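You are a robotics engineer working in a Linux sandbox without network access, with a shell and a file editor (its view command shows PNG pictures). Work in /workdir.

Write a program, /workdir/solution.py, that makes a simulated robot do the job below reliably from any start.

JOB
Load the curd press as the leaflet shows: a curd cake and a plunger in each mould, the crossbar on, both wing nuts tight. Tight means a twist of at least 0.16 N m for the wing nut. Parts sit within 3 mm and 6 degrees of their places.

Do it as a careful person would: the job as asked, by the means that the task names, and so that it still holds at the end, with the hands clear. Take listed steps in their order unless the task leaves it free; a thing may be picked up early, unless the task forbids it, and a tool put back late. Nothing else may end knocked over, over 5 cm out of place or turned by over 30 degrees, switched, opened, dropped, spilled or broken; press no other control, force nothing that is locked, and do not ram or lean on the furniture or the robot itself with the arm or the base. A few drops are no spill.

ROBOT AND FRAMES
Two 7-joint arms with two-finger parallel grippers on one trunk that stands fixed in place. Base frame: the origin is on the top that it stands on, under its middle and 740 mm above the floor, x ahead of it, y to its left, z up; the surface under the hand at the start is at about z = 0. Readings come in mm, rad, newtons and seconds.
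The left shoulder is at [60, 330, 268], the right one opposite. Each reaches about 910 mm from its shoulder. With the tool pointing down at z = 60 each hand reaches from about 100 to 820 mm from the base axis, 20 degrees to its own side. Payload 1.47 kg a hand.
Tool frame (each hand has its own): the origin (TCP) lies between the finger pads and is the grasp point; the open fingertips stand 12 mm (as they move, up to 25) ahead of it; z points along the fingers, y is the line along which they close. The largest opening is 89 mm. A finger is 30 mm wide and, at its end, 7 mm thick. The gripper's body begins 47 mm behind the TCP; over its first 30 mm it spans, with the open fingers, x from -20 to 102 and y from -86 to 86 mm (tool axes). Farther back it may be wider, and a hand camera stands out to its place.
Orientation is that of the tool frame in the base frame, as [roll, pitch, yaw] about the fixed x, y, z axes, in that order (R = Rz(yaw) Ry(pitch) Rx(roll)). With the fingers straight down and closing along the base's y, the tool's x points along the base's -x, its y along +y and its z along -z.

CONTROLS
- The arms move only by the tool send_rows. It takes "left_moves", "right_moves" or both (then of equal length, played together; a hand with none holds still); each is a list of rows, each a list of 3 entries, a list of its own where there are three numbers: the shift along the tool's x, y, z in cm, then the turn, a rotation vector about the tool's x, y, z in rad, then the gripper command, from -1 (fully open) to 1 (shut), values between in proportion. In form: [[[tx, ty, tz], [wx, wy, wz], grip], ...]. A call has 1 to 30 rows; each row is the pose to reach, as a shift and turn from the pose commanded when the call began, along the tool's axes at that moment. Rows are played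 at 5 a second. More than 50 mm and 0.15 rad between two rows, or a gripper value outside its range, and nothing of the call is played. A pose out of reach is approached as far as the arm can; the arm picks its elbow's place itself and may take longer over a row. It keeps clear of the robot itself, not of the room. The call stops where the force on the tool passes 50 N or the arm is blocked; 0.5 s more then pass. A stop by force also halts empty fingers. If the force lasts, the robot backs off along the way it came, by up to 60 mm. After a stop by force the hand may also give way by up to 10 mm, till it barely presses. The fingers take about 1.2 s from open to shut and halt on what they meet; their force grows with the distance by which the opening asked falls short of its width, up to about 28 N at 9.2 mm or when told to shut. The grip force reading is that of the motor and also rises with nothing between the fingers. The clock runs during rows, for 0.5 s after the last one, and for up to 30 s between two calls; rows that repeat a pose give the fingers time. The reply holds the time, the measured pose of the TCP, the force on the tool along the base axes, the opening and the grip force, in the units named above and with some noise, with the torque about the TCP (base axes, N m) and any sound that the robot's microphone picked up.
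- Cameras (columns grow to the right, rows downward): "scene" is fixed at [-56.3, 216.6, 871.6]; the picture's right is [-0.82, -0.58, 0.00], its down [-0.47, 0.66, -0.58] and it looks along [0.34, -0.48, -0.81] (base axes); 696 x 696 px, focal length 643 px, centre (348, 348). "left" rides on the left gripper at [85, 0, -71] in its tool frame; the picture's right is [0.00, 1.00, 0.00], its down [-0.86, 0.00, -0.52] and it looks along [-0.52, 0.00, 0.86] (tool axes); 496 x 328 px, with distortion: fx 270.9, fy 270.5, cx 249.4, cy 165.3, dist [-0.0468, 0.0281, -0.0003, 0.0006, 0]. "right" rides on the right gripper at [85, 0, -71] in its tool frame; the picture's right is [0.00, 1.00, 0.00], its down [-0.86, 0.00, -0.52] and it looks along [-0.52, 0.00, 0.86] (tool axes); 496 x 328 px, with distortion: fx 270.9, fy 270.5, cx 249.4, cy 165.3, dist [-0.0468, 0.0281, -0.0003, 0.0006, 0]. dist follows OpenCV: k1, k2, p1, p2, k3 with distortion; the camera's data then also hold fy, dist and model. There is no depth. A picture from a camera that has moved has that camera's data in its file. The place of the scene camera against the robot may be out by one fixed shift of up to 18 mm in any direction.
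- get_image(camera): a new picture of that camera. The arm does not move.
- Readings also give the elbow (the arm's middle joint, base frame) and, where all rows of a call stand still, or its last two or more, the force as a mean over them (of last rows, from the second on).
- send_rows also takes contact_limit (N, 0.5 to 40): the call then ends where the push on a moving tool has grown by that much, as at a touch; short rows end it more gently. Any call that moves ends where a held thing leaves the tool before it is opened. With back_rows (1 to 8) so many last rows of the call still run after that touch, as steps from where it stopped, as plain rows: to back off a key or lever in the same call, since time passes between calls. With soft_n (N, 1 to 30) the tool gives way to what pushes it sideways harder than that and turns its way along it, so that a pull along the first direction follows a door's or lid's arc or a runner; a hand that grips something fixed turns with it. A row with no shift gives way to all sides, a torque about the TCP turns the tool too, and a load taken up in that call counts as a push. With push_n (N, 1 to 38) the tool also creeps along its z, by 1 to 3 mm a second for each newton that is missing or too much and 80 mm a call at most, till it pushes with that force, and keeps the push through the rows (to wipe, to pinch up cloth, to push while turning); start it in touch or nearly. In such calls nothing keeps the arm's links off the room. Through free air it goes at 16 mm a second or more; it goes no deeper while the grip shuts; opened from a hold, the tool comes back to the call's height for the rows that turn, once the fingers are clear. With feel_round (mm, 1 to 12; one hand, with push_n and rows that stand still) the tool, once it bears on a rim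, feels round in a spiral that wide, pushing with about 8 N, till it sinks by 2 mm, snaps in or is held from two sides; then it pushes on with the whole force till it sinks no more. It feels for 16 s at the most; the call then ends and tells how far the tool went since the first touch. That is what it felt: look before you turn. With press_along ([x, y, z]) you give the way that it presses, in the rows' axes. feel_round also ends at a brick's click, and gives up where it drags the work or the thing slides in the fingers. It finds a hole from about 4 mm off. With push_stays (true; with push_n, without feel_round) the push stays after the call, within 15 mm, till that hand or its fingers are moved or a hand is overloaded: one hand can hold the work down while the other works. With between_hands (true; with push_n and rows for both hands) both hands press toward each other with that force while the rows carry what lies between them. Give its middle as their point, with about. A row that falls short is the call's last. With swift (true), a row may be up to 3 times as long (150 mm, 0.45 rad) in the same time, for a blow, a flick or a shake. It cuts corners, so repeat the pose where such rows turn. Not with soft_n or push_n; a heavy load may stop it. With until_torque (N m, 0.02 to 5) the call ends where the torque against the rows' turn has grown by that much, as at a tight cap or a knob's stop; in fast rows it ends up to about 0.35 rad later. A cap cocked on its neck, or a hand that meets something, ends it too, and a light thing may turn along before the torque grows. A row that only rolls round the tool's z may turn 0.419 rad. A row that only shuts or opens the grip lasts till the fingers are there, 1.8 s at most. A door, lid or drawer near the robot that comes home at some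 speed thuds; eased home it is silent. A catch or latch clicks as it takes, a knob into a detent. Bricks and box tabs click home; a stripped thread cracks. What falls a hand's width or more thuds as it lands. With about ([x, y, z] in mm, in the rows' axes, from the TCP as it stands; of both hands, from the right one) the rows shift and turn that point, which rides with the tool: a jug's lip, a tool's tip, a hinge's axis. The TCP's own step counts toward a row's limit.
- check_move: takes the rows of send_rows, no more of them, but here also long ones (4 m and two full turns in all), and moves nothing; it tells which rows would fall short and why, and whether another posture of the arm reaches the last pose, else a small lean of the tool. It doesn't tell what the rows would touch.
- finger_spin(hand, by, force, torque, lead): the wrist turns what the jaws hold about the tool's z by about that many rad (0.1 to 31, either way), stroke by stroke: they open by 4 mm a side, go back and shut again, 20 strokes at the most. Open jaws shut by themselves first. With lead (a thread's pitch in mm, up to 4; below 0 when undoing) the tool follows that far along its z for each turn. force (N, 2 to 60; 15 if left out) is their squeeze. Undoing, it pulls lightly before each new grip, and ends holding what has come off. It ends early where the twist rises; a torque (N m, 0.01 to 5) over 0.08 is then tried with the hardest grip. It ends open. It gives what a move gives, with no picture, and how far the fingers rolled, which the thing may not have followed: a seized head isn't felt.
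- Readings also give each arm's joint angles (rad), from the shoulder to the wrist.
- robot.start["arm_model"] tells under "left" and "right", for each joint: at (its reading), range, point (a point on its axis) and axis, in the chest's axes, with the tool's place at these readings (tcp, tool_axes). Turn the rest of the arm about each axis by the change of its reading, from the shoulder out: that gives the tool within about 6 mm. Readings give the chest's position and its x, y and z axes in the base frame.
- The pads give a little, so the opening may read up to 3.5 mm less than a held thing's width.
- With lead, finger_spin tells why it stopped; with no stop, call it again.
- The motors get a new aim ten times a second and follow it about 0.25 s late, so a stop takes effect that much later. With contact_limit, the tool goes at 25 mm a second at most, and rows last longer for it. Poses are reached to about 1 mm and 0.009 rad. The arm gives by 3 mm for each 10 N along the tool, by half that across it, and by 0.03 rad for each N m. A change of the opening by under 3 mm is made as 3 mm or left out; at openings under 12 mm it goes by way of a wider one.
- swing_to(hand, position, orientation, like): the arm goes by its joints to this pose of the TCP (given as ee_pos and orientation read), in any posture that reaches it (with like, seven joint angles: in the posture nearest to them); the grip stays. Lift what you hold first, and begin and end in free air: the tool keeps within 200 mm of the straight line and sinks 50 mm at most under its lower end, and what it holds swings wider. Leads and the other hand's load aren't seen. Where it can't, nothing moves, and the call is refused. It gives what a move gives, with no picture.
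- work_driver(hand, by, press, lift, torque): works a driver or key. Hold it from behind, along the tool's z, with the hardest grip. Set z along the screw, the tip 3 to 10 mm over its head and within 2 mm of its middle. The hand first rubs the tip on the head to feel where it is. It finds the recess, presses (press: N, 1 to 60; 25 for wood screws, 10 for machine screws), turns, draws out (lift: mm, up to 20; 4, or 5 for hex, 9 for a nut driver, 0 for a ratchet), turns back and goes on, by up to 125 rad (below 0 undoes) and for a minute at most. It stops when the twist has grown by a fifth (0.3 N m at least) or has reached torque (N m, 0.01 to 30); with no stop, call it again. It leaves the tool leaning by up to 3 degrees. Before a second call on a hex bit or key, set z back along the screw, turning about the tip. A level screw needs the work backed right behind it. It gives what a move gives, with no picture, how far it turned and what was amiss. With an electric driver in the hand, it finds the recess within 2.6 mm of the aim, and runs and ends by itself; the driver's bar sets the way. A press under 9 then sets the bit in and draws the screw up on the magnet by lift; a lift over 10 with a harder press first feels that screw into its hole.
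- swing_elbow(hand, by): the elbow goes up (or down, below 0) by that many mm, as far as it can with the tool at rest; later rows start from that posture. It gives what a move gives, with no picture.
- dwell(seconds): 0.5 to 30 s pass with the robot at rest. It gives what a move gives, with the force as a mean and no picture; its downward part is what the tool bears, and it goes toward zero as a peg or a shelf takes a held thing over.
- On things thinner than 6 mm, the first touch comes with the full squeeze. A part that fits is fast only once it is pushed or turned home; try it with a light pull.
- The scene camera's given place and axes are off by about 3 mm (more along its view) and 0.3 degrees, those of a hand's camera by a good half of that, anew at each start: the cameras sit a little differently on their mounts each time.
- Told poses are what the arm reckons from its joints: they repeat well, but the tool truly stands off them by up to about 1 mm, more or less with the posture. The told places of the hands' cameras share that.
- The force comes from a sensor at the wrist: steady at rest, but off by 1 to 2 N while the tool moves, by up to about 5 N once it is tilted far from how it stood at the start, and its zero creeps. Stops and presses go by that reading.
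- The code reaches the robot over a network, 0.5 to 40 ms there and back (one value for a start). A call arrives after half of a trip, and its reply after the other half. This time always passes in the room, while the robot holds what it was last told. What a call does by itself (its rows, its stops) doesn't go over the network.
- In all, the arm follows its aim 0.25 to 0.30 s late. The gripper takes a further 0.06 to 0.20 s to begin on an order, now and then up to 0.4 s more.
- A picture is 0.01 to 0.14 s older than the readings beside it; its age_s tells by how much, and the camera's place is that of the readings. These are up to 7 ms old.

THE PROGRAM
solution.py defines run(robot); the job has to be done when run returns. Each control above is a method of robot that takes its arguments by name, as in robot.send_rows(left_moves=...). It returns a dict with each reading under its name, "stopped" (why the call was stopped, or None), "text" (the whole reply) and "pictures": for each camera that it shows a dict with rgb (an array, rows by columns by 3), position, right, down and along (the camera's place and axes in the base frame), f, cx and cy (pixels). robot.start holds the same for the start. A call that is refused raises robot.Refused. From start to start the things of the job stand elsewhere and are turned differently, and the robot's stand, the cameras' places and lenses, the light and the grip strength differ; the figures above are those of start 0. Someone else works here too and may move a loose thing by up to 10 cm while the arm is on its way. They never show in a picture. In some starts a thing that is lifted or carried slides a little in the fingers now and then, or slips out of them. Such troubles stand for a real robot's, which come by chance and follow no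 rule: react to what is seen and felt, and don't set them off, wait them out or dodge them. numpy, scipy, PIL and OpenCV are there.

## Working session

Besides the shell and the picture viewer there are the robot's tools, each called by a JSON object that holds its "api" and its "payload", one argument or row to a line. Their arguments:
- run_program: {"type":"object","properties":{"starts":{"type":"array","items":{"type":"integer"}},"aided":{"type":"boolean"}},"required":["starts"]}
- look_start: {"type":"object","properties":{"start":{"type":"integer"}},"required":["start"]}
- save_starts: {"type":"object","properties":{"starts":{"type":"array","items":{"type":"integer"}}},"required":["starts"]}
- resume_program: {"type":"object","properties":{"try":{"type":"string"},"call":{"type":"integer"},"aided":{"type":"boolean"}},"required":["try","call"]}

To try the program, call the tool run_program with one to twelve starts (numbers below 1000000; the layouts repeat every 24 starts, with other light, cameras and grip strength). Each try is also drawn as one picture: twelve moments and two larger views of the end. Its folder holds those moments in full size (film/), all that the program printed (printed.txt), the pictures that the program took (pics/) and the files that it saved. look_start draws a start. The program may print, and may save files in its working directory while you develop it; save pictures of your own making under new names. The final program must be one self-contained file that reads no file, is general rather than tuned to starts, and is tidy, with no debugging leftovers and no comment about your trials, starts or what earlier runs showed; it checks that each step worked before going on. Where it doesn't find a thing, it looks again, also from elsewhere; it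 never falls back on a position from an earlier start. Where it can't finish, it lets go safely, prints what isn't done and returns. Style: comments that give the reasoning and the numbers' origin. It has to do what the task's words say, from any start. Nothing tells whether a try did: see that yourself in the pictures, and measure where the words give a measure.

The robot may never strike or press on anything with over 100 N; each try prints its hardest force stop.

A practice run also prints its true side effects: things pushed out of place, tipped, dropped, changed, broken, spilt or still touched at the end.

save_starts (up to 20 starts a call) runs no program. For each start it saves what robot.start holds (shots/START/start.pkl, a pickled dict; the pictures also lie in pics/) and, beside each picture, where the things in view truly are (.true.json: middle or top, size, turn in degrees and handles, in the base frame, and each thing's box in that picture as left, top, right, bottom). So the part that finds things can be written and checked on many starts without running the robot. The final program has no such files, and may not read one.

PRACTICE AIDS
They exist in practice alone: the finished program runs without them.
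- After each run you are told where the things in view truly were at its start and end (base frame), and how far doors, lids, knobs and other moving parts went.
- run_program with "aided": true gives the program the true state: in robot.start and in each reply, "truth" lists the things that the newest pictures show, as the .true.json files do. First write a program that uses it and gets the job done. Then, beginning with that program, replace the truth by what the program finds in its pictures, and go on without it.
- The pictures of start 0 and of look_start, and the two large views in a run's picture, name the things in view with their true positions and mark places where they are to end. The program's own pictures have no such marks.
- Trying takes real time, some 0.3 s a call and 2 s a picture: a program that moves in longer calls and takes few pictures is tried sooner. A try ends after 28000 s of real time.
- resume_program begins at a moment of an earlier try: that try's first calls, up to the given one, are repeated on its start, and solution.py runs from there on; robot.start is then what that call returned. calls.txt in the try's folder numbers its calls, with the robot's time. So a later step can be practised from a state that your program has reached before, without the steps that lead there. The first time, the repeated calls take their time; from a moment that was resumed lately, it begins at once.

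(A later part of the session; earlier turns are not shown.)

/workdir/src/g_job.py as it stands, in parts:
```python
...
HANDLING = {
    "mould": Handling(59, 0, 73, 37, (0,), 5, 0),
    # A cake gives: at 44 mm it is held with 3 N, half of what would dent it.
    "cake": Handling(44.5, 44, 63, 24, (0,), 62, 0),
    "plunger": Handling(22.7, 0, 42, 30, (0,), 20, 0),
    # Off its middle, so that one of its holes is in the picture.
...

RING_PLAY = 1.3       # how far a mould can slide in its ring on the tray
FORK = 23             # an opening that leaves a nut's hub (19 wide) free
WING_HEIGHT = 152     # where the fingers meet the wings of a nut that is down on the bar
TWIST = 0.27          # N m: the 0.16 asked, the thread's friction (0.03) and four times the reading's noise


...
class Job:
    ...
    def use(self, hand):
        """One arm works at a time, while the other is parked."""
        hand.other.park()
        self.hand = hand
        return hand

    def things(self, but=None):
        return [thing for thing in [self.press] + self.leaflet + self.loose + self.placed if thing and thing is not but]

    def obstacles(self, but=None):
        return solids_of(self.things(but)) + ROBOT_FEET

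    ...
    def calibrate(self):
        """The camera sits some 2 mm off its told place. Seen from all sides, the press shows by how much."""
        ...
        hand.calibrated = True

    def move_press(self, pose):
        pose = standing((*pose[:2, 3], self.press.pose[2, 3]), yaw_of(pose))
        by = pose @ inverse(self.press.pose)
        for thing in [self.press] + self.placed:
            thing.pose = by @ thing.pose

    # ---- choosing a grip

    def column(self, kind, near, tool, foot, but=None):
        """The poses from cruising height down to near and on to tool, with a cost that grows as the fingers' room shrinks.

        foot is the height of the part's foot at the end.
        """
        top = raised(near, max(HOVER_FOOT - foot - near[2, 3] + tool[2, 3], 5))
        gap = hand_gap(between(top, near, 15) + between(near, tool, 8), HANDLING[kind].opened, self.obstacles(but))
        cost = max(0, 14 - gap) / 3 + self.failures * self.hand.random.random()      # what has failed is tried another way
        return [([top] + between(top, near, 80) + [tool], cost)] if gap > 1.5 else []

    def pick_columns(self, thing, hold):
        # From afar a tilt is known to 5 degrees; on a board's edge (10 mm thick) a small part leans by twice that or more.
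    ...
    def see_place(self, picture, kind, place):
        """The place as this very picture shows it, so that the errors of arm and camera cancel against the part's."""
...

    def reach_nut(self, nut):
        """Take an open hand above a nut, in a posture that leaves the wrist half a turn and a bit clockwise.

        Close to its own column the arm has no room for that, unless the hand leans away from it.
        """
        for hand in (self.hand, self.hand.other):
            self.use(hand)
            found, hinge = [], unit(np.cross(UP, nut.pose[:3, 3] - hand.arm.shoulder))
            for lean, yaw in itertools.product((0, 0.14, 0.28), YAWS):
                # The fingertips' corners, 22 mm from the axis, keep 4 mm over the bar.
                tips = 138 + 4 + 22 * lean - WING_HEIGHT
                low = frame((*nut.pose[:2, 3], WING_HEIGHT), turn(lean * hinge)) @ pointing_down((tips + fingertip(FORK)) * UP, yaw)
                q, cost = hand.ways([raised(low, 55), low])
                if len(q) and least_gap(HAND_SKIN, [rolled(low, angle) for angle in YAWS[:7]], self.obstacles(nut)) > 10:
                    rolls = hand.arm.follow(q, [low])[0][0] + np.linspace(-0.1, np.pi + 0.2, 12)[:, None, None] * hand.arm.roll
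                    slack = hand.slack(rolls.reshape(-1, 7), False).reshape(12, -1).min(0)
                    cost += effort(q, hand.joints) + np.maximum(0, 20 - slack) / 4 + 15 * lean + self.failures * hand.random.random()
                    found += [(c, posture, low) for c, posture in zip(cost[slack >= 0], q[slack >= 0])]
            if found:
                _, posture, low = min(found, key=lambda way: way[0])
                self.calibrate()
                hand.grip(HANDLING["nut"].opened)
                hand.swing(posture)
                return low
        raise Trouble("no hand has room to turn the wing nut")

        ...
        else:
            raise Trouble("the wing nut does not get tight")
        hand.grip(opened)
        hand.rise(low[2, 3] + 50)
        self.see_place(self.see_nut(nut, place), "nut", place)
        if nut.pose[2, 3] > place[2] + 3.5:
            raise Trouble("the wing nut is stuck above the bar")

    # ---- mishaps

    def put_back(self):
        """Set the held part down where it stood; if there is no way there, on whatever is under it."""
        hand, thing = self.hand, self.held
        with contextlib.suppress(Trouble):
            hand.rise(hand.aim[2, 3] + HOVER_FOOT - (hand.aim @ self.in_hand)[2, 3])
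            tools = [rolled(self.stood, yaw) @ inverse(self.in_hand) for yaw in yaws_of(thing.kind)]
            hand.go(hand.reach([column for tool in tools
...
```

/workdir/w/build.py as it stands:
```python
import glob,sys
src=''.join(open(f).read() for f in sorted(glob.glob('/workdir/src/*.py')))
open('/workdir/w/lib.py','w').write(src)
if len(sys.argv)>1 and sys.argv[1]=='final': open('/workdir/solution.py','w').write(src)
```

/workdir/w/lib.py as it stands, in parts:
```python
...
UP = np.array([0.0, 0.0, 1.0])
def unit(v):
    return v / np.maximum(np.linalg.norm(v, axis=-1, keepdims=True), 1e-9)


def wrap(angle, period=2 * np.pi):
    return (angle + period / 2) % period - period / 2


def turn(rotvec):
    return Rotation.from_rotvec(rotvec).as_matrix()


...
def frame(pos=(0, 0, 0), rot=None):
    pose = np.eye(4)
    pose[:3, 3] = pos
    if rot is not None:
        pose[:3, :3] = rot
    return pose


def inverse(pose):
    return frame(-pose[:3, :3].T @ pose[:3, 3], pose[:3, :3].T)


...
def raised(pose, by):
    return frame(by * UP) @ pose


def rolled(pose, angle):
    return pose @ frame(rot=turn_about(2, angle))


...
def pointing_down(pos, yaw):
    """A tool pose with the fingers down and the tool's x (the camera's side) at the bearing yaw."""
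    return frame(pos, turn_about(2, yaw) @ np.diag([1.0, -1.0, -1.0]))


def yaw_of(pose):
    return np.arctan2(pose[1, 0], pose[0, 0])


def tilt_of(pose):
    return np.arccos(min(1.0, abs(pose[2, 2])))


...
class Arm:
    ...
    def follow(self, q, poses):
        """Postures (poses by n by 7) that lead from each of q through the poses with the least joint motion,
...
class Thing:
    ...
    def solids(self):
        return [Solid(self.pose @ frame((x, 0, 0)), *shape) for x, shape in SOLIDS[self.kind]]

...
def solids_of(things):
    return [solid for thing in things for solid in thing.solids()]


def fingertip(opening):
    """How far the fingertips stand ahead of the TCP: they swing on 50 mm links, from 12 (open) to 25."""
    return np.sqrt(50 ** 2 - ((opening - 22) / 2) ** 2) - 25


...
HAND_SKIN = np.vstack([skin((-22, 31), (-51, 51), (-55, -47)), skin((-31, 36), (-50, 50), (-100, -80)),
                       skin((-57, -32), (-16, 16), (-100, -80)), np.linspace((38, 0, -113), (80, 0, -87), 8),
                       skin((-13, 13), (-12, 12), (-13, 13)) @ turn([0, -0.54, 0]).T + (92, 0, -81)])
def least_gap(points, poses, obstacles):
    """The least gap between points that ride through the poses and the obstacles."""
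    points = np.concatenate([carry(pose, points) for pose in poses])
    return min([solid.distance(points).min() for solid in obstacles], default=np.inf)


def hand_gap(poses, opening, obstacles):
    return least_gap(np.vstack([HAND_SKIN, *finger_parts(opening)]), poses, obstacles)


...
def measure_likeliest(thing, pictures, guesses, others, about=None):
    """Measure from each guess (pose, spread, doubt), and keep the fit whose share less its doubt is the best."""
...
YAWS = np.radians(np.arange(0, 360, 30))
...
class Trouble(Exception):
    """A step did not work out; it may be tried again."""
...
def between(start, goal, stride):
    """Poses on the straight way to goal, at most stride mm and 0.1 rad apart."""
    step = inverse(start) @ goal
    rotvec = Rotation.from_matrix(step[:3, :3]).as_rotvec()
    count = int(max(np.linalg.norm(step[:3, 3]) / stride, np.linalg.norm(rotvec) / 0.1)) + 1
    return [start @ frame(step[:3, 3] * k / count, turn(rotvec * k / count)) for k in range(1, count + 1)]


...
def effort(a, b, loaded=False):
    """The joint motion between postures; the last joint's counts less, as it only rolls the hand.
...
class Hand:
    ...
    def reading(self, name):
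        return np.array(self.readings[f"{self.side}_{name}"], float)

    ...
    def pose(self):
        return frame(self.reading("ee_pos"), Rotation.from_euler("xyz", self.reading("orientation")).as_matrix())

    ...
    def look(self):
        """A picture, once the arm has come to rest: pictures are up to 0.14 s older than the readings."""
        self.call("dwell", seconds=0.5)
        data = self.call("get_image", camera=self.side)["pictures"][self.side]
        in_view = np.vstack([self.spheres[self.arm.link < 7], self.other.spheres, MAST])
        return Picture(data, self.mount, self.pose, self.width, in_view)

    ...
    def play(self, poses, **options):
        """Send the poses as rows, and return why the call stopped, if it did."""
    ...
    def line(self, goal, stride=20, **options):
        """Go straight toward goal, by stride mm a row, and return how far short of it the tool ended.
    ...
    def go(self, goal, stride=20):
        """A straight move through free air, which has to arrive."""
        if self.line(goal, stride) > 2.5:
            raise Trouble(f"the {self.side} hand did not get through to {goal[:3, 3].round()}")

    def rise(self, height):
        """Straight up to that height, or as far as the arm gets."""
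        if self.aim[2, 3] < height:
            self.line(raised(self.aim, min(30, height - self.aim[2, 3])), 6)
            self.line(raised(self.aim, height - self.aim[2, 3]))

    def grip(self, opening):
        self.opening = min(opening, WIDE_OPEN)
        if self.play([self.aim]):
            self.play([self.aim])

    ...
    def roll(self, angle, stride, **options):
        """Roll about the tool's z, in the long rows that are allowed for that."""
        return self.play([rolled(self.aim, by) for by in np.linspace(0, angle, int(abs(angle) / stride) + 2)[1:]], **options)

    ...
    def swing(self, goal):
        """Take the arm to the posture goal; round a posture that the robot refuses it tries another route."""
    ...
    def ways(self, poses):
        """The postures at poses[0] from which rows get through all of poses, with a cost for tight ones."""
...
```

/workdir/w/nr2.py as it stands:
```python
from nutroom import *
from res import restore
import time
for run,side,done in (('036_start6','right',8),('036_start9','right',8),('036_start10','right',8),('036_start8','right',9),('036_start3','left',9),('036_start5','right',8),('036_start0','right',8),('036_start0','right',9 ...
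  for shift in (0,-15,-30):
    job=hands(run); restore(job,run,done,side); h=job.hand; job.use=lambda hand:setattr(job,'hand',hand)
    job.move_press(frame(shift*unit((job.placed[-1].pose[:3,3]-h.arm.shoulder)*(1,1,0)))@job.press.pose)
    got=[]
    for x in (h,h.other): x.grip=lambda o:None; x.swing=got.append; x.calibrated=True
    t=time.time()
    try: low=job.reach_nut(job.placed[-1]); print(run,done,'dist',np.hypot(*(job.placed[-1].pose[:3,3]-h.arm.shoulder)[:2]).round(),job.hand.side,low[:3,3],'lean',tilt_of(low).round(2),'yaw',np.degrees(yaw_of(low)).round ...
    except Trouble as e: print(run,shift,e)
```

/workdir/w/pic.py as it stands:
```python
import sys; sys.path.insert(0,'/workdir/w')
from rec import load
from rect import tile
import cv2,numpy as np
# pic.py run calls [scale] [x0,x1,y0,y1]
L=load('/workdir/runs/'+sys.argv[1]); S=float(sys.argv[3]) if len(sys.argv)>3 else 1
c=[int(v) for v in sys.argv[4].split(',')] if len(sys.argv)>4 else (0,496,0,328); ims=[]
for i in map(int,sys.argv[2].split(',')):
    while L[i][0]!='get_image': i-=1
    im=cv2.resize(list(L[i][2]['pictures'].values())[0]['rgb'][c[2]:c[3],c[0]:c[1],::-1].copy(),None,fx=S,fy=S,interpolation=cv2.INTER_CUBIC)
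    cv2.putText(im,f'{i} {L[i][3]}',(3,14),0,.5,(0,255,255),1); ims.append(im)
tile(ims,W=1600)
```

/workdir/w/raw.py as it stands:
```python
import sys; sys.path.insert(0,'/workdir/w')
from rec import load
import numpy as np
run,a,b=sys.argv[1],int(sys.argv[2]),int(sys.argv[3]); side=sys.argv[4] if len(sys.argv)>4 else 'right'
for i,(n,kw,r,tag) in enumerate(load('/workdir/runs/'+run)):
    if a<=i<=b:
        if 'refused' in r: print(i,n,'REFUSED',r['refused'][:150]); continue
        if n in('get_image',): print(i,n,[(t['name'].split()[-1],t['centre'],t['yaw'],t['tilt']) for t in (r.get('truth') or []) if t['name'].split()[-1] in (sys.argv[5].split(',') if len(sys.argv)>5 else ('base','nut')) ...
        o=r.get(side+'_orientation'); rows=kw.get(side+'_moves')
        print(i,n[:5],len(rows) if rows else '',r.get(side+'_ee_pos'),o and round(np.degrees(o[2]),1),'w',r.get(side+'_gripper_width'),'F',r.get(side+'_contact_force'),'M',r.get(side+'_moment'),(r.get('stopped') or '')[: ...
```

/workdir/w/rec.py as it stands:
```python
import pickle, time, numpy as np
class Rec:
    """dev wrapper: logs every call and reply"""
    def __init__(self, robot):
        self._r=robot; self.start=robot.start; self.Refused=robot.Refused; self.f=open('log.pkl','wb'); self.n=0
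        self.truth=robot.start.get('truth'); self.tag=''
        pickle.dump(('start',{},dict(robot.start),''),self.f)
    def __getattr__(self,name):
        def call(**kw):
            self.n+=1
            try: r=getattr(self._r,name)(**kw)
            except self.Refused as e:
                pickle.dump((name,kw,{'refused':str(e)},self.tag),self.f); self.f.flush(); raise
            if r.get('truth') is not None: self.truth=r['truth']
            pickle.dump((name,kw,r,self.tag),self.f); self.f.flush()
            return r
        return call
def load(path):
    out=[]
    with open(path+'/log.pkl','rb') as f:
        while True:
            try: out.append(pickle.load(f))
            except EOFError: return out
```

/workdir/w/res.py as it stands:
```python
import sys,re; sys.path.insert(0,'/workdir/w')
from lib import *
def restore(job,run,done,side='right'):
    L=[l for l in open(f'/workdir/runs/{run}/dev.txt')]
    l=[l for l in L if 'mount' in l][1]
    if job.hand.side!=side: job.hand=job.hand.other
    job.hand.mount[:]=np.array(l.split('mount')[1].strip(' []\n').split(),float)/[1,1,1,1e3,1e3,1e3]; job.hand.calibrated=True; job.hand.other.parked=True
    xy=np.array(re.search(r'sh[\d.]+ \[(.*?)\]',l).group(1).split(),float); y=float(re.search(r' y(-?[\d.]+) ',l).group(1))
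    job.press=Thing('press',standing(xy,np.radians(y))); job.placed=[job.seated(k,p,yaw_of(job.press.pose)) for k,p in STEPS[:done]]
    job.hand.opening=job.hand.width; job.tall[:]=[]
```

{"api": "resume_program", "payload": {
  "try": "036_start9",
  "call": 415,
  "aided": true
}}

```text
start 9: the program crashed; ended at 761 s after 88 calls; force stops 0; side effects: none; picture: runs/037_start9/film.png
truly, at the start (base frame, mm): curd press base middle [197.0, -243.0, 75.0], turned -90.0 degrees; slotted curd mould middle [174.0, -425.0, 38.0], turned -163.0 degrees; curd cake middle [346.0, -366.0, 21.0], turned 177.0 degrees; wooden plunger middle [218.0, -548.0, 36.0], turned 0.0 degrees; slotted curd mould middle [312.0, -450.0, 41.0], turned 0.0 degrees; curd cake middle [290.0, 53.0, 31.0], turned 167.0 degrees; wooden plunger middle [312.0, -548.0, 36.0], turned 0.0 degrees; press crossbar middle [154.0, 20.0, 27.0], turned -90.0 degrees; wing nut middle [219.0, 90.0, 21.0], turned -51.0 degrees; wing nut middle [247.0, -6.0, 21.0], turned -162.0 degrees; red painted board middle [265.0, -500.0, 5.0], turned 0.0 degrees; curd press leaflet middle [523.0, -249.0, 133.0], turned -96.0 degrees; cream dairy board middle [230.0, 20.0, 9.0], turned 180.0 degrees
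truly, at the end (base frame, mm): curd press base middle [197.0, -244.0, 75.0], turned -92.0 degrees; slotted curd mould middle [199.0, -202.0, 57.0], turned 179.0 degrees; curd cake middle [197.0, -288.0, 47.0], turned -138.0 degrees; wooden plunger middle [197.0, -287.0, 94.0], turned 14.0 degrees; slotted curd mould middle [196.0, -287.0, 57.0], turned 72.0 degrees; curd cake middle [198.0, -200.0, 47.0], turned 158.0 degrees; wooden plunger middle [199.0, -201.0, 94.0], turned 74.0 degrees; press crossbar middle [197.0, -245.0, 129.0], turned -92.0 degrees; wing nut middle [194.0, -344.0, 148.0], turned -137.0 degrees; wing nut middle [247.0, -6.0, 21.0], turned -162.0 degrees; red painted board middle [265.0, -500.0, 5.0], turned 0.0 degrees; curd press leaflet middle [523.0, -249.0, 133.0], turned -96.0 degrees; cream dairy board middle [230.0, 20.0, 9.0], turned 180.0 degrees
Traceback (most recent call last):
  File "solution.py", line 9, in run
    def run(robot): go(robot,main)
                    ~~^^^^^^^^^^^^
  File "/workdir/w/devrun.py", line 57, in go
    (main or Job.work)(job); say('end'); print('clock',job.hand.readings['clock'],'real',round(time.time()-t0))
    ~~~~~~~~~~~~~~~~~~^^^^^
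  File "solution.py", line 8, in main
    job.tighten(job.placed[-1],STEPS[done-1][1])
    ~~~~~~~~~~~^^^^^^^^^^^^^^^^^^^^^^^^^^^^^^^^^
  File "/workdir/w/devrun.py", line 37, in g
    try: r=f(self,*a,**k)
           ~^^^^^^^^^^^^^
  File "/workdir/w/lib.py", line 1465, in tighten
    self.see_place(self.see_nut(nut, place), "nut", place)
                   ~~~~~~~~~~~~^^^^^^^^^^^^
  File "/workdir/w/lib.py", line 1421, in see_nut
    raise Trouble("the wing nut is not to be seen on its post")
lib.Trouble: the wing nut is not to be seen on its post
```

```bash
cd /workdir && sed 's/ r[0-9]*\]/]/' runs/037_start9/dev.txt | cut -c1-150; python3 w/raw.py 037_start9 62 88 | cut -c1-170; python3 w/pic.py 037_start9 6,88 1.55
```

```text
[6 586s] nut nut n1 sh0.62 [198.1 -343.  144.2] d[-0.4 -0.4 2.2] t0.0 y44.0 | err[1.1 0. -1.3] t0 y-136.0
[6 586s] place press n1 sh0.82 [197.8 -242.6  0.3] d[-0.3 -0.  0.3] t0.0 y-90.0 | err[0.8 0.4 0.3] t0 y-90.0
[6 586s] place press n1 sh0.83 [197.7 -242.5  0.4] d[-0.  0.1 0.2] t0.1 y-90.0 | err[0.7 0.5 0.4] t0 y-90.0
[8 593s] line {'contact_limit': 5} short 0.0 [ 203.8 -342.6  172.3] goal [ 203.7 -343.1  172.3] F [-0.4  0.4  0.6] 
[9 595s] twist 46 0.01 54.5 [-0.3  0.5  0.6]
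[12 600s] twist -61 0.02 23.2 [-0.7 -0.6  0.8]
[17 612s] twist -61 0.02 22.8 [-1.3 -0.1  1.2]
[22 623s] twist -61 0.04 22.8 [-1.6 -0.6  1.4]
[27 635s] twist -61 0.04 23.2 [-1.4 -1.4  0.8]
[32 646s] twist -61 0.04 23.6 [-2.6 -1.1  0.4]
[37 656s] twist -61 0.03 22.8 [-0.7 -1.2  1.3]
[42 669s] twist -61 0.03 23.2 [-1.8 -0.6  1.1]
[47 680s] twist -61 0.04 23.6 [-1.  -1.5  0.9]
[52 691s] twist -61 0.03 22.8 [-0.9 -1.1  1.3]
[57 703s] twist -61 0.05 23.2 [-2.8 -1.   1. ]
[62 714s] twist -61 0.06 23.6 [-2.6 -0.7  1.3]
[67 726s] twist -61 0.02 22.8 [-1.2 -0.7  1.4]
[72 736s] twist 38 0.01 22.8 [-0.8  0.6  0.6]
[73 738s] twist 34 0.05 23.2 [-2.7  0.9  1.4]
[74 740s] twist 31 0.01 23.2 [-0.8  0.7  0.7]
[75 741s] twist 27 0.03 23.6 [-1.8  3.6  0.6]
[76 744s] twist 24 0.01 23.2 [-0.8  2.7  1.4]
[77 746s] twist 20 0.03 23.2 [-1.4  2.4  1.2]
[78 748s] twist 17 0.02 23.6 [-1.   2.3  0.9]
[80 750s] twist 11 0.02 21.6 [2.7 6.9 1.3]
[81 752s] EVENT twist send_rows [] stopped in row 5 (right hand): the held thing left the tool; the commanded pose  [ 202.7 -344.1  171.2] 30.4
[81 752s] twist 7 0.0 30.4 [-0.6  0.6  0.6]
[82 754s] twist 5 0.55 24.8 [1.1 1.5 0.9]
[83 755s] twist 5 0.54 24.8 [1.2 1.4 0.8]
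[88 760s] nut nut n1 sh0.25 [198.4 -340.7 138.7] d[-0.1 1.9 -3.3] t0.0 y89.9 | err[4.4 3.3 1.2] t0 y-137.0
[88 760s] tighten TROUBLE the wing nut is not to be seen on its post
62 send_ 5 [204.0, -343.2, 172.1] -61.2 w 23.6 F [-2.6, -0.7, 1.3] M [-0.1, -0.08, 0.06] 
63 send_ 1 [203.9, -343.2, 172.1] -61.1 w 54.8 F [-0.5, 0.6, 1.1] M [-0.07, -0.12, 0.0] 
64 send_ 10 [203.8, -342.8, 171.9] 119.0 w 54.8 F [-0.4, 0.4, 0.5] M [-0.05, -0.06, 0.0] 
65 send_ 1 [203.6, -342.8, 172.1] 119.0 w 22.8 F [-1.5, 0.2, 0.8] M [-0.12, -0.1, 0.03] 
66 send_ 16 [203.6, -343.5, 172.5] -61.1 w 23.2 F [-1.0, -0.6, 1.0] M [-0.04, -0.11, 0.04] 
67 send_ 5 [203.6, -343.5, 172.5] -60.9 w 22.8 F [-1.2, -0.7, 1.4] M [-0.02, -0.12, 0.02] 
68 send_ 1 [203.2, -342.6, 172.4] -60.9 w 54.8 F [-0.6, 0.2, 0.8] M [-0.02, -0.12, 0.0] 
69 send_ 10 [203.7, -343.3, 172.3] 119.3 w 54.8 F [-0.8, 0.6, 0.8] M [-0.08, -0.13, 0.01] 
70 send_ 1 [203.5, -343.3, 172.3] 119.2 w 23.2 F [-1.4, 0.1, 1.1] M [-0.07, -0.14, 0.01] 
71 send_ 16 [203.3, -341.9, 172.4] 37.6 w 22.8 F [-0.8, 0.3, 0.8] M [-0.03, -0.15, -0.01] stopped in row 9 (right hand): the torque grew by the amount asked; th
72 send_ 5 [203.7, -342.6, 172.4] 37.6 w 22.8 F [-0.8, 0.6, 0.6] M [-0.07, -0.14, 0.01] 
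73 send_ 5 [203.4, -342.6, 172.3] 34.5 w 23.2 F [-2.7, 0.9, 1.4] M [-0.05, -0.11, 0.05] 
74 send_ 5 [203.4, -343.1, 172.8] 30.8 w 23.2 F [-0.8, 0.7, 0.7] M [-0.07, -0.12, 0.01] 
75 send_ 5 [203.5, -342.5, 172.6] 27.1 w 23.6 F [-1.8, 3.6, 0.6] M [-0.01, -0.12, 0.03] 
76 send_ 5 [203.9, -342.6, 172.9] 23.7 w 23.2 F [-0.8, 2.7, 1.4] M [-0.02, -0.12, 0.01] 
77 send_ 5 [203.2, -343.0, 172.0] 20.1 w 23.2 F [-1.4, 2.4, 1.2] M [0.0, -0.12, 0.03] 
78 send_ 5 [203.8, -342.7, 172.2] 16.5 w 23.6 F [-1.0, 2.3, 0.9] M [0.0, -0.12, 0.02] 
79 send_ 7 [205.1, -341.7, 173.0] 11.1 w 21.2 F [1.6, 4.3, 1.1] M [0.04, -0.17, 0.02] stopped in row 3 (right hand): the torque grew by the amount asked; th
80 send_ 5 [204.3, -342.2, 172.6] 10.9 w 21.6 F [2.7, 6.9, 1.3] M [0.11, -0.19, 0.02] 
81 send_ 5 [202.7, -344.1, 171.2] 7.2 w 30.4 F [-0.6, 0.6, 0.6] M [-0.06, -0.11, 0.0] stopped in row 5 (right hand): the held thing left the tool; the comma
82 send_ 5 [203.9, -342.5, 171.7] 5.3 w 24.8 F [1.1, 1.5, 0.9] M [0.01, -0.14, 0.55] 
83 send_ 5 [203.9, -342.5, 171.7] 5.2 w 24.8 F [1.2, 1.4, 0.8] M [0.0, -0.14, 0.54] 
84 send_ 1 [203.8, -342.6, 172.9] 4.2 w 54.5 F [-0.5, 0.5, 0.9] M [-0.06, -0.11, 0.0] 
85 send_ 6 [203.7, -343.1, 202.5] 4.2 w 54.5 F [-0.6, 0.5, 0.6] M [-0.06, -0.1, 0.0] 
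86 send_ 2 [203.2, -342.9, 222.5] 4.2 w 54.5 F [-0.6, 0.4, 0.4] M [-0.03, -0.1, -0.01] 
87 dwell  [203.4, -342.8, 222.3] 4.2 w 54.5 F [-0.6, 0.4, 0.4] M [-0.04, -0.09, 0.0] 
88 get_image [('base', [197.0, -244.0, 75.0], -92.0, 0), ('nut', [194.0, -344.0, 148.0], -137.0, 0), ('nut', [247.0, -6.0, 21.0], -162.0, 0)]
```

View /workdir/w/a.png

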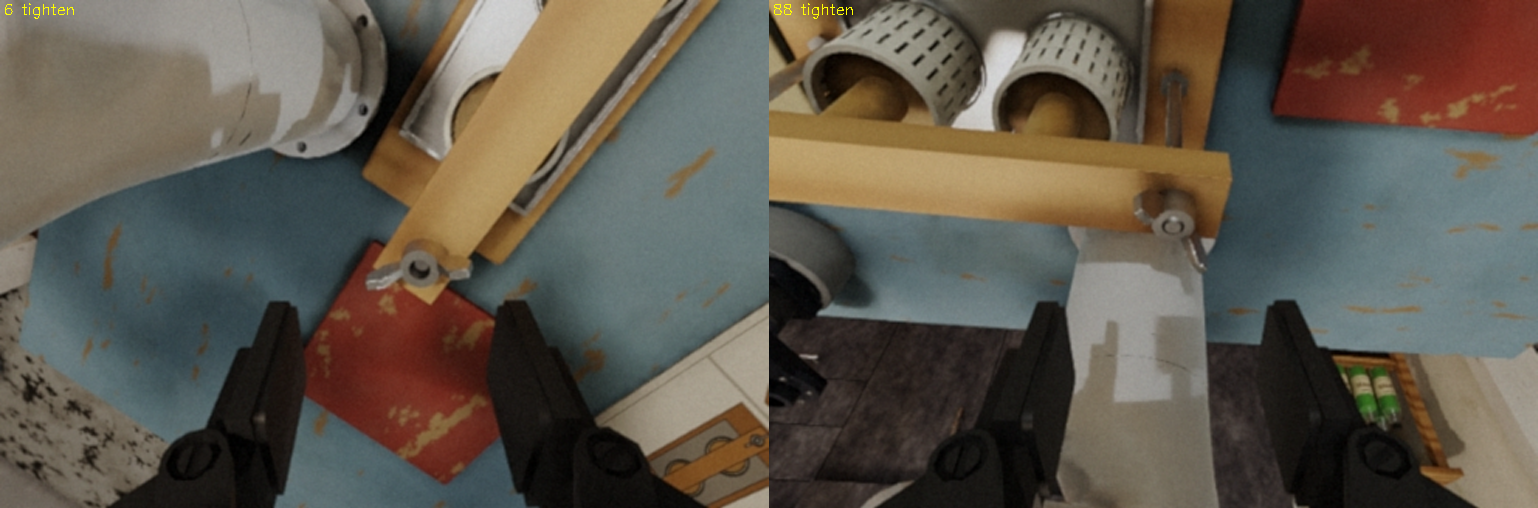

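```bash
cd /workdir && python3 - <<'EOF'
p='src/g_job.py'; s=open(p).read()
a=s.index('    def reach_nut(self, nut):'); b=s.index('    # ---- mishaps')
s=s[:a]+'''    def hub_grip(self, nut, lean):
        """A tool pose with the fingertips round the hub of a nut that is down, as low as they can roll over the bar."""
        hinge = unit(np.cross(UP, nut.pose[:3, 3] - self.hand.arm.shoulder))
        low = frame((*nut.pose[:2, 3], HUB_TOP), turn(lean * hinge)) @ pointing_down((fingertip(HUB_WIDTH) - 7) * UP, 0)
        bar = next(thing for thing in self.placed if thing.kind == "bar").solids()
        rolls = [rolled(low, yaw) for yaw in YAWS]
        return raised(low, max(0, 2.5 - min(hand_gap(rolls, width, bar) for width in (HUB_WIDTH, HANDLING["nut"].opened))))

    def reach_nut(self, nut):
        """Take an open hand above a nut, in a posture that leaves the wrist half a turn and a bit clockwise.

        Close to its own column the arm has no room for that, unless the hand leans away from it.
        """
        for hand in (self.hand, self.hand.other):
            self.use(hand)
            found, grips = [], [self.hub_grip(nut, lean) for lean in (0, 0.1, 0.2, 0.3)]
            for low in [rolled(grip, yaw) for grip in grips for yaw in YAWS]:
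                q, cost = hand.ways([raised(low, 55), low])
                if len(q) and least_gap(HAND_SKIN, [rolled(low, angle) for angle in YAWS[:7]], self.obstacles(nut)) > 10:
                    rolls = hand.arm.follow(q, [low])[0][0] + np.linspace(-0.1, np.pi + 0.2, 12)[:, None, None] * hand.arm.roll
                    slack = hand.slack(rolls.reshape(-1, 7), False).reshape(12, -1).min(0)
                    cost += effort(q, hand.joints) + np.maximum(0, 20 - slack) / 4 + 25 * tilt_of(low) + self.whim()
                    found += [(c, posture, low) for c, posture in zip(cost[slack >= 0], q[slack >= 0])]
            if found:
                _, posture, low = min(found, key=lambda way: way[0])
                self.calibrate()
                hand.grip(HANDLING["nut"].opened)
                hand.swing(posture)
                return low
        raise Trouble("no hand has room to turn the wing nut")

    def see_nut(self, nut, place):
        """A picture, and from it the turn and height of a nut on its post; returns the post's place."""
        picture = self.hand.look()
        goal = self.see_place(picture, "nut", place)
        guesses = [(rolled(raised(goal, 4), yaw), (1, 1, 3, 0, 0, 0.3), 0) for yaw in YAWS[:6]]
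        if measure_likeliest(nut, [picture], guesses, solids_of(self.things(nut))) < 0.3:
            raise Trouble("the wing nut is not to be seen on its post")
        return goal

    def twist(self, pose):
        """Turn to pose, and return the mean torque with which the nut then holds against the hand."""
        self.hand.play([pose] * 5)
        return self.hand.reading("moment")[2]

    def grip_hub(self):
        self.hand.grip(0)
        if abs(self.hand.width - HUB_WIDTH) > 7:
            raise Trouble("the fingers did not close on the wing nut's hub")

    def tighten(self, nut, place):
        """Run a nut down by half turns and then tighten it by feel.

        The fingers take it by the hub, so that their edges drive the wings: a grip on the wings' tips cams out.
        """
        planned, low = nut.pose, self.reach_nut(nut)
        hand, opened = self.hand, HANDLING["nut"].opened
        low[:2, 3] += (self.see_nut(nut, place) - planned)[:2, 3]
        angle = (yaw_of(low) - yaw_of(nut.pose)) % np.pi
        hand.go(raised(rolled(low, angle), 55))
        if hand.line(rolled(low, angle), 4, contact_limit=5) > 3:
            raise Trouble("the fingers met something beside the wing nut")
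        zero, free, careful, firm = self.twist(hand.aim), hand.reading("contact_force"), 0, 0
        self.grip_hub()
        for _ in range(80):      # 12 half turns bring it down from the thread's start
            if angle > np.pi - 0.03:
                # The arm gives by 0.15 mm for each N: the post's push tells where its middle is.
                low[:2, 3] += 0.1 * (hand.reading("contact_force") - free)[:2]
                hand.grip(opened)
                hand.go(rolled(low, angle))
                hand.roll(-np.pi, 0.33)
                self.grip_hub()
                angle -= np.pi
            # A roll overshoots its stop. So once the nut bears it is turned by small steps, each worth 0.04 N m.
            if careful:
                angle, careful = angle + 0.06, careful - 1
            else:
                careful = 6 * ("torque" in hand.roll(np.pi - angle, 0.2, until_torque=0.1))
                angle = wrap(yaw_of(inverse(low) @ hand.aim) - np.pi / 2) + np.pi / 2
            torque = self.twist(rolled(low, angle)) - zero
            careful = 6 if torque > 0.08 else careful
            # A torque that is enough but grows no more would mean that the press turns along.
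            firm += torque > TWIST - 0.06
            if firm > 6 or torque > TWIST and self.twist(rolled(low, angle)) - zero > TWIST - 0.04:
                break
        else:
            raise Trouble("the wing nut does not get tight")
        hand.grip(opened)
        hand.rise(low[2, 3] + 50)
        self.see_nut(nut, place)
        if nut.pose[2, 3] > place[2] + 3.5:
            raise Trouble("the wing nut is stuck above the bar")

'''+s[b:]
s=s.replace('''RING_PLAY = 1.3       # how far a mould can slide in its ring on the tray
FORK = 23             # an opening that leaves a nut's hub (19 wide) free
WING_HEIGHT = 152     # where the fingers meet the wings of a nut that is down on the bar
TWIST = 0.27          # N m: the 0.16 asked, the thread's friction (0.03) and four times the reading's noise
''','''RING_PLAY = 1.3                   # how far a mould can slide in its ring on the tray
HUB_WIDTH, HUB_TOP = 17, 149      # a nut's hub, once the nut is down on the bar
TWIST = 0.27                      # N m: the 0.16 asked, the thread's friction (0.03) and four times the reading's noise
''')
s=s.replace('''        cost = max(0, 14 - gap) / 3 + self.failures * self.hand.random.random()      # what has failed is tried another way
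        return [([top] + between(top, near, 80) + [tool], cost)] if gap > 1.5 else []''','''        return [([top] + between(top, near, 80) + [tool], max(0, 14 - gap) / 3 + self.whim())] if gap > 1.5 else []''')
s=s.replace('''    # ---- choosing a grip
''','''    # ---- choosing a grip

    def whim(self):
        """A random cost that grows with each mishap, so that what has failed is tried another way."""
        return self.failures * self.hand.random.random()
''')
open(p,'w').write(s)
EOF
python3 w/build.py; cd w; sed -i 's/for shift in (0,-15,-30)/for shift in (0,-10)/' nr2.py; python3 nr2.py
```

```text
036_start6 8 dist 143.0 right [ 204.05 -363.17  169.78] lean 0.3 yaw 31.0 [ 2.35  1.03 -2.72  2.72  0.24  1.7  -1.15] 1.7
036_start6 8 dist 133.0 right [ 194.31 -360.93  169.78] lean 0.3 yaw 31.0 [-0.08 -0.98 -0.11  2.75 -0.06  1.67 -0.65] 1.2
036_start9 8 dist 139.0 right [ 203.73 -343.08  169.41] lean 0.3 yaw 119.0 [ 0.05 -0.95 -0.1   2.74 -0.06  1.65 -2.09] 1.5
036_start9 -10 no hand has room to turn the wing nut
036_start10 8 dist 156.0 right [ 218.38 -347.32  168.36] lean 0.2 yaw 119.0 [ 2.51  1.08 -2.76  2.75  0.26  1.63 -2.58] 2.1
036_start10 8 dist 146.0 right [ 210.17 -346.42  169.41] lean 0.3 yaw 31.0 [ 2.46  1.01 -2.72  2.71  0.25  1.69 -1.03] 1.8
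036_start8 9 dist 148.0 right [ 210.83 -348.01  168.36] lean 0.2 yaw 119.0 [ 2.52  1.11 -2.78  2.77  0.25  1.65 -2.58] 1.9
036_start8 9 dist 138.0 right [ 202.62 -347.03  169.41] lean 0.3 yaw 31.0 [ 2.48  1.04 -2.74  2.73  0.23  1.7  -1.03] 1.5
036_start3 9 dist 140.0 left [114.2  195.43 171.49] lean 0.3 yaw 59.0 [ 1.34 -0.95 -0.11  2.73 -0.06  1.66  2.34] 1.5
036_start3 -10 no hand has room to turn the wing nut
036_start5 8 dist 222.0 right [ 278.77 -368.8   166.94] lean 0.0 yaw 0.0 [-0.51 -0.97  0.27  2.77  0.23  1.34 -0.41] 3.6
036_start5 8 dist 212.0 right [ 268.93 -367.05  166.94] lean 0.0 yaw 0.0 [-0.51 -1.02  0.26  2.79  0.22  1.36 -0.42] 3.2
036_start0 8 dist 204.0 right [ 262.52 -355.83  166.94] lean 0.0 yaw 30.0 [ 2.52  1.1  -2.78  2.79  0.33  1.43 -1.02] 2.9
036_start0 8 dist 194.0 right [ 252.6  -354.56  166.94] lean 0.0 yaw 30.0 [ 2.69  1.11 -2.9   2.82  0.22  1.42 -0.9 ] 3.0
036_start0 9 dist 238.0 right [ 226.08 -159.17  166.94] lean 0.0 yaw 90.0 [ 1.32 -0.94 -0.42  2.72 -0.35  1.33 -0.42] 3.9
036_start0 9 dist 228.0 right [ 219.1  -166.34  166.94] lean 0.0 yaw 120.0 [ 1.53 -1.08 -0.55  2.73 -0.48  1.44 -0.78] 3.8
```

{"api": "resume_program", "payload": {
  "try": "036_start9",
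  "call": 415,
  "aided": true
}}

```text
start 9: the program crashed; ended at 852 s after 158 calls; force stops 4, the hardest at 57 N; side effects: press nut1 is still touched; picture: runs/038_start9/film.png
truly, at the start (base frame, mm): curd press base middle [197.0, -243.0, 75.0], turned -90.0 degrees; slotted curd mould middle [174.0, -425.0, 38.0], turned -163.0 degrees; curd cake middle [346.0, -366.0, 21.0], turned 177.0 degrees; wooden plunger middle [218.0, -548.0, 36.0], turned 0.0 degrees; slotted curd mould middle [312.0, -450.0, 41.0], turned 0.0 degrees; curd cake middle [290.0, 53.0, 31.0], turned 167.0 degrees; wooden plunger middle [312.0, -548.0, 36.0], turned 0.0 degrees; press crossbar middle [154.0, 20.0, 27.0], turned -90.0 degrees; wing nut middle [219.0, 90.0, 21.0], turned -51.0 degrees; wing nut middle [247.0, -6.0, 21.0], turned -162.0 degrees; red painted board middle [265.0, -500.0, 5.0], turned 0.0 degrees; curd press leaflet middle [523.0, -249.0, 133.0], turned -96.0 degrees; cream dairy board middle [230.0, 20.0, 9.0], turned 180.0 degrees
truly, at the end (base frame, mm): curd press base middle [197.0, -243.0, 75.0], turned -90.0 degrees; slotted curd mould middle [198.0, -200.0, 57.0], turned -180.0 degrees; curd cake middle [198.0, -287.0, 47.0], turned -137.0 degrees; wooden plunger middle [198.0, -285.0, 94.0], turned 15.0 degrees; slotted curd mould middle [197.0, -286.0, 57.0], turned 73.0 degrees; curd cake middle [197.0, -199.0, 47.0], turned 159.0 degrees; wooden plunger middle [199.0, -200.0, 94.0], turned 75.0 degrees; press crossbar middle [198.0, -242.0, 129.0], turned -90.0 degrees; wing nut middle [196.0, -343.0, 149.0], turned -36.0 degrees; wing nut middle [247.0, -6.0, 21.0], turned -162.0 degrees; red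 painted board middle [265.0, -500.0, 5.0], turned 0.0 degrees; noodle machine crank middle [324.0, 544.0, 187.0], turned to 0.0 degrees (shut 0.0, open 360.0); curd press leaflet middle [523.0, -249.0, 133.0], turned -96.0 degrees; garlic press lever middle [145.0, 968.0, 331.0], turned to 0.0 degrees (shut 0.0, open 93.0); noodle tray middle [310.0, 600.0, 113.0], turned 0.0 degrees; stiff noodle dough middle [295.0, 830.0, 122.0], turned -90.0 degrees
truly, parts that move: noodle machine crank turns from 0 (shut) to 360 (open) degrees: 0 at the start, 0 to 0 on the way, 0 at the end; garlic press lever turns from 0 (shut) to 93 (open) degrees: 0 at the start, 0 to 0 on the way, 0 at the end
Traceback (most recent call last):
  File "solution.py", line 9, in run
    def run(robot): go(robot,main)
                    ~~^^^^^^^^^^^^
  File "/workdir/w/devrun.py", line 57, in go
    (main or Job.work)(job); say('end'); print('clock',job.hand.readings['clock'],'real',round(time.time()-t0))
    ~~~~~~~~~~~~~~~~~~^^^^^
  File "solution.py", line 8, in main
    job.tighten(job.placed[-1],STEPS[done-1][1])
    ~~~~~~~~~~~^^^^^^^^^^^^^^^^^^^^^^^^^^^^^^^^^
  File "/workdir/w/devrun.py", line 37, in g
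    try: r=f(self,*a,**k)
           ~^^^^^^^^^^^^^
  File "/workdir/w/lib.py", line 1478, in tighten
    raise Trouble("the wing nut does not get tight")
lib.Trouble: the wing nut does not get tight
```

```bash
cd /workdir && sed 's/ r[0-9]*\]/]/' runs/038_start9/dev.txt | cut -c1-150
```

```text
[6 587s] place press n1 sh0.82 [197.8 -242.5  0.3] d[-0.3 0.1 0.3] t0.0 y-90.0 | err[0.8 0.5 0.3] t0 y-90.0
[6 587s] place press n1 sh0.82 [197.7 -242.4  0.5] d[-0.  0.1 0.2] t0.1 y-90.0 | err[0.7 0.6 0.5] t0 y-90.0
[6 587s] nut nut n1 sh0.61 [198. -342.6 145.1] d[0.2 -0.1 2.6] t0.0 y44.1 | err[1.  0.4 -0.4] t0 y-136.0
[8 594s] line {'contact_limit': 5} short 0.0 [ 203.4 -342.5  169.8] goal [ 203.1 -343.   169.4] F [-0.1  0.7  0.7] 
[9 595s] twist 47 0.01 54.5 [-0.3  0.7  0.7]
[12 601s] twist -30 -0.03 18.0 [-2.8  0.1  6.6]
[13 603s] twist -33 0.05 18.0 [ 0.8 -2.1  5.4]
[14 604s] twist -37 0.07 18.0 [ 0.9 -2.5  4.9]
[15 606s] twist -40 0.05 18.0 [ 0.5 -1.9  5. ]
[16 608s] twist -43 0.07 18.4 [-1.9 -2.8  6.3]
[17 609s] twist -47 0.07 18.4 [-2.2 -2.9  6.7]
[18 611s] twist -50 0.04 18.4 [-2.8 -0.5  6.6]
[20 613s] twist -61 0.05 18.0 [-3.2 -1.2  7.1]
[26 622s] twist 117 0.0 18.8 [-2.7 -0.1  4.3]
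[27 624s] twist 114 0.07 18.8 [-2.5 -0.7  4.3]
[28 625s] twist 110 0.08 18.8 [-1.4 -3.5  3.9]
[29 627s] twist 107 0.07 18.8 [-1.6 -3.   3.6]
[30 628s] twist 104 0.06 19.2 [ 1.3 -2.3  2.7]
[31 630s] twist 100 0.08 19.2 [-2.4 -3.4  6.7]
[32 632s] twist 97 0.08 19.2 [-2.7 -2.8  6.5]
[34 636s] twist -61 0.04 18.0 [-1.6  1.2  9.5]
[40 649s] twist -38 -0.02 17.2 [-3.9  3.9  7.5]
[41 650s] twist -41 0.03 17.2 [-4.3  2.5  7.7]
[42 652s] twist -44 0.05 17.2 [-3.   0.2  7.6]
[43 654s] twist -48 0.03 17.2 [-2.9 -0.1  7.1]
[44 655s] twist -52 0.03 17.6 [-0.8  1.2  6.4]
[45 657s] twist -55 0.04 17.6 [0.  1.1 6. ]
[46 658s] twist -58 0.03 17.6 [-0.3  1.3  6. ]
[48 661s] twist -61 0.03 17.6 [-0.3  0.8  6.5]
[54 670s] twist 114 0.01 18.4 [ 1.8 -1.5  2.7]
[55 671s] twist 111 0.05 18.4 [ 1.6 -2.4  2.9]
[56 673s] twist 108 0.05 18.4 [ 2.  -2.2  2.5]
[57 674s] twist 105 0.05 18.8 [ 1.8 -1.7  2.8]
[58 676s] twist 101 0.04 18.8 [ 1.9 -1.8  2.8]
[59 678s] twist 98 0.05 18.8 [ 1.6 -2.3  2.8]
[60 679s] twist 95 0.05 18.8 [ 1.8 -1.8  3. ]
[62 684s] twist -61 0.04 17.6 [-0.7  1.5  9.2]
[68 697s] twist -61 0.05 17.6 [-0.1  1.3  9.1]
[74 711s] twist -61 0.04 17.2 [-0.5  0.5  9.5]
[80 724s] twist -50 0.0 16.8 [-3.1 -0.1  7.1]
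[81 726s] twist -53 0.04 16.8 [-3.1  0.2  7.2]
[82 727s] twist -56 0.04 16.8 [-3.3  0.8  7.1]
[83 729s] twist -60 0.03 16.8 [-0.6  1.4  6.3]
[88 737s] twist 117 0.03 17.6 [2.  1.3 0.8]
[89 739s] twist 114 0.02 17.6 [2.4 0.9 0.7]
[90 740s] twist 110 0.03 17.6 [2.2 1.9 0.6]
[92 746s] twist -61 0.03 16.8 [-3.   2.3 14.6]
[99 756s] twist 115 0.01 17.2 [ 0.  -1.5  4.8]
[100 757s] twist 112 0.05 17.2 [ 0.  -2.5  4.8]
[101 759s] twist 108 0.05 17.2 [-0.4 -2.5  5.2]
[102 760s] twist 105 0.05 17.2 [-0.1 -1.8  4.8]
[103 762s] twist 102 0.02 17.2 [-0.1 -2.2  5. ]
[104 763s] twist 99 0.01 13.2 [ 1.9 -0.6  9.4]
[105 765s] twist 95 0.05 13.2 [ 3.9 -1.3 18.2]
[107 770s] twist -61 0.14 6.0 [ -7.1 -12.3  47. ]
[114 781s] twist 116 0.02 18.0 [1.1 2.9 2.9]
[115 783s] twist 113 0.01 18.0 [0.8 3.2 3.3]
[116 784s] twist 109 0.01 18.0 [1.  2.5 2.8]
[117 786s] twist 106 0.01 18.0 [1.  2.4 3.2]
[118 788s] twist 102 0.02 18.0 [1.2 3.1 3.2]
[119 789s] twist 99 0.0 18.0 [0.9 2.8 3.2]
[121 794s] twist -61 0.01 16.4 [0.3 2.9 6.3]
[127 804s] twist 114 -0.04 16.8 [1.  2.4 3.1]
[128 805s] twist 111 0.02 16.8 [1.  2.  3.3]
[129 807s] twist 107 0.01 17.2 [1.2 2.3 3.7]
[130 808s] twist 104 0.02 17.2 [1.2 1.2 3.8]
[131 810s] twist 100 0.01 17.2 [1.6 2.3 3.7]
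[132 812s] twist 97 -0.03 12.8 [3.5 1.7 8. ]
[133 813s] twist 94 0.05 13.2 [ 6.2 -2.9 12. ]
[135 818s] twist -61 0.07 6.0 [-8.2 -3.1 42.2]
[143 831s] twist 82 0.01 5.6 [-11.1  -3.6  20.8]
[144 832s] twist 79 0.14 5.6 [-16.7  -9.3  35.8]
[145 833s] EVENT twist send_rows ['stops so far: 1, the hardest at 57 N'] stopped in row 3 (right hand): the force on the tool passed its limit at 57 
[145 833s] twist 76 0.07 5.6 [-6.  -2.   3.9]
[146 835s] EVENT twist send_rows ['stops so far: 1, the hardest at 57 N']  [ 202.7 -345.7  176.3] 5.6
[146 835s] twist 72 0.08 5.6 [-10.2  -5.4  18.7]
[147 836s] EVENT twist send_rows ['stops so far: 1, the hardest at 57 N']  [ 202.8 -345.5  176.3] 5.6
[147 836s] twist 69 0.1 5.6 [-15.1  -8.5  37.5]
[148 837s] EVENT twist send_rows ['stops so far: 2, the hardest at 57 N'] stopped in row 2 (right hand): the force on the tool passed its limit at 56 
[148 837s] twist 67 0.04 5.6 [-5.7  0.1  4.6]
[149 839s] EVENT twist send_rows ['stops so far: 2, the hardest at 57 N']  [ 202.3 -345.2  176.2] 5.6
[149 839s] twist 62 0.08 5.6 [-10.9  -3.3  21.4]
[150 840s] EVENT twist send_rows ['stops so far: 2, the hardest at 57 N']  [ 202.4 -344.8  176.2] 5.6
[150 840s] twist 59 0.08 5.6 [-14.8  -6.   37.7]
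[151 842s] EVENT twist send_rows ['stops so far: 3, the hardest at 57 N'] stopped in row 3 (right hand): the force on the tool passed its limit at 57 
[151 842s] twist 56 -0.02 5.6 [-6.5  0.3  5.6]
[152 843s] EVENT twist send_rows ['stops so far: 3, the hardest at 57 N']  [ 202.3 -344.9  176.3] 5.6
[152 843s] twist 52 0.04 5.6 [-10.2  -1.2  21.5]
[153 845s] EVENT twist send_rows ['stops so far: 3, the hardest at 57 N']  [ 203.9 -344.7  176.7] 5.6
[153 845s] twist 48 0.08 5.6 [-14.8  -1.8  38.3]
[154 847s] EVENT tighten send_rows ['stops so far: 3, the hardest at 57 N'] stopped in row 9 (right hand): the torque grew by the amount asked; the co
[155 848s] EVENT twist send_rows ['stops so far: 3, the hardest at 57 N']  [ 202.1 -343.6  175.4] 4.8
[155 848s] twist -27 -0.06 4.8 [-8.1  3.5 19.8]
[156 850s] EVENT twist send_rows ['stops so far: 3, the hardest at 57 N']  [ 202.  -343.5  175.3] 4.8
[156 850s] twist -30 -0.03 4.8 [-11.1   9.6  34.5]
[157 851s] EVENT twist send_rows ['stops so far: 4, the hardest at 57 N'] stopped in row 3 (right hand): the force on the tool passed its limit at 55 
[157 851s] twist -33 0.02 5.2 [-4.1  0.   5. ]
[158 852s] EVENT twist send_rows ['stops so far: 4, the hardest at 57 N']  [ 202.  -343.4  175.4] 5.2
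[158 852s] twist -37 -0.03 5.2 [-8.9  5.6 20.2]
[158 852s] tighten TROUBLE the wing nut does not get tight
```

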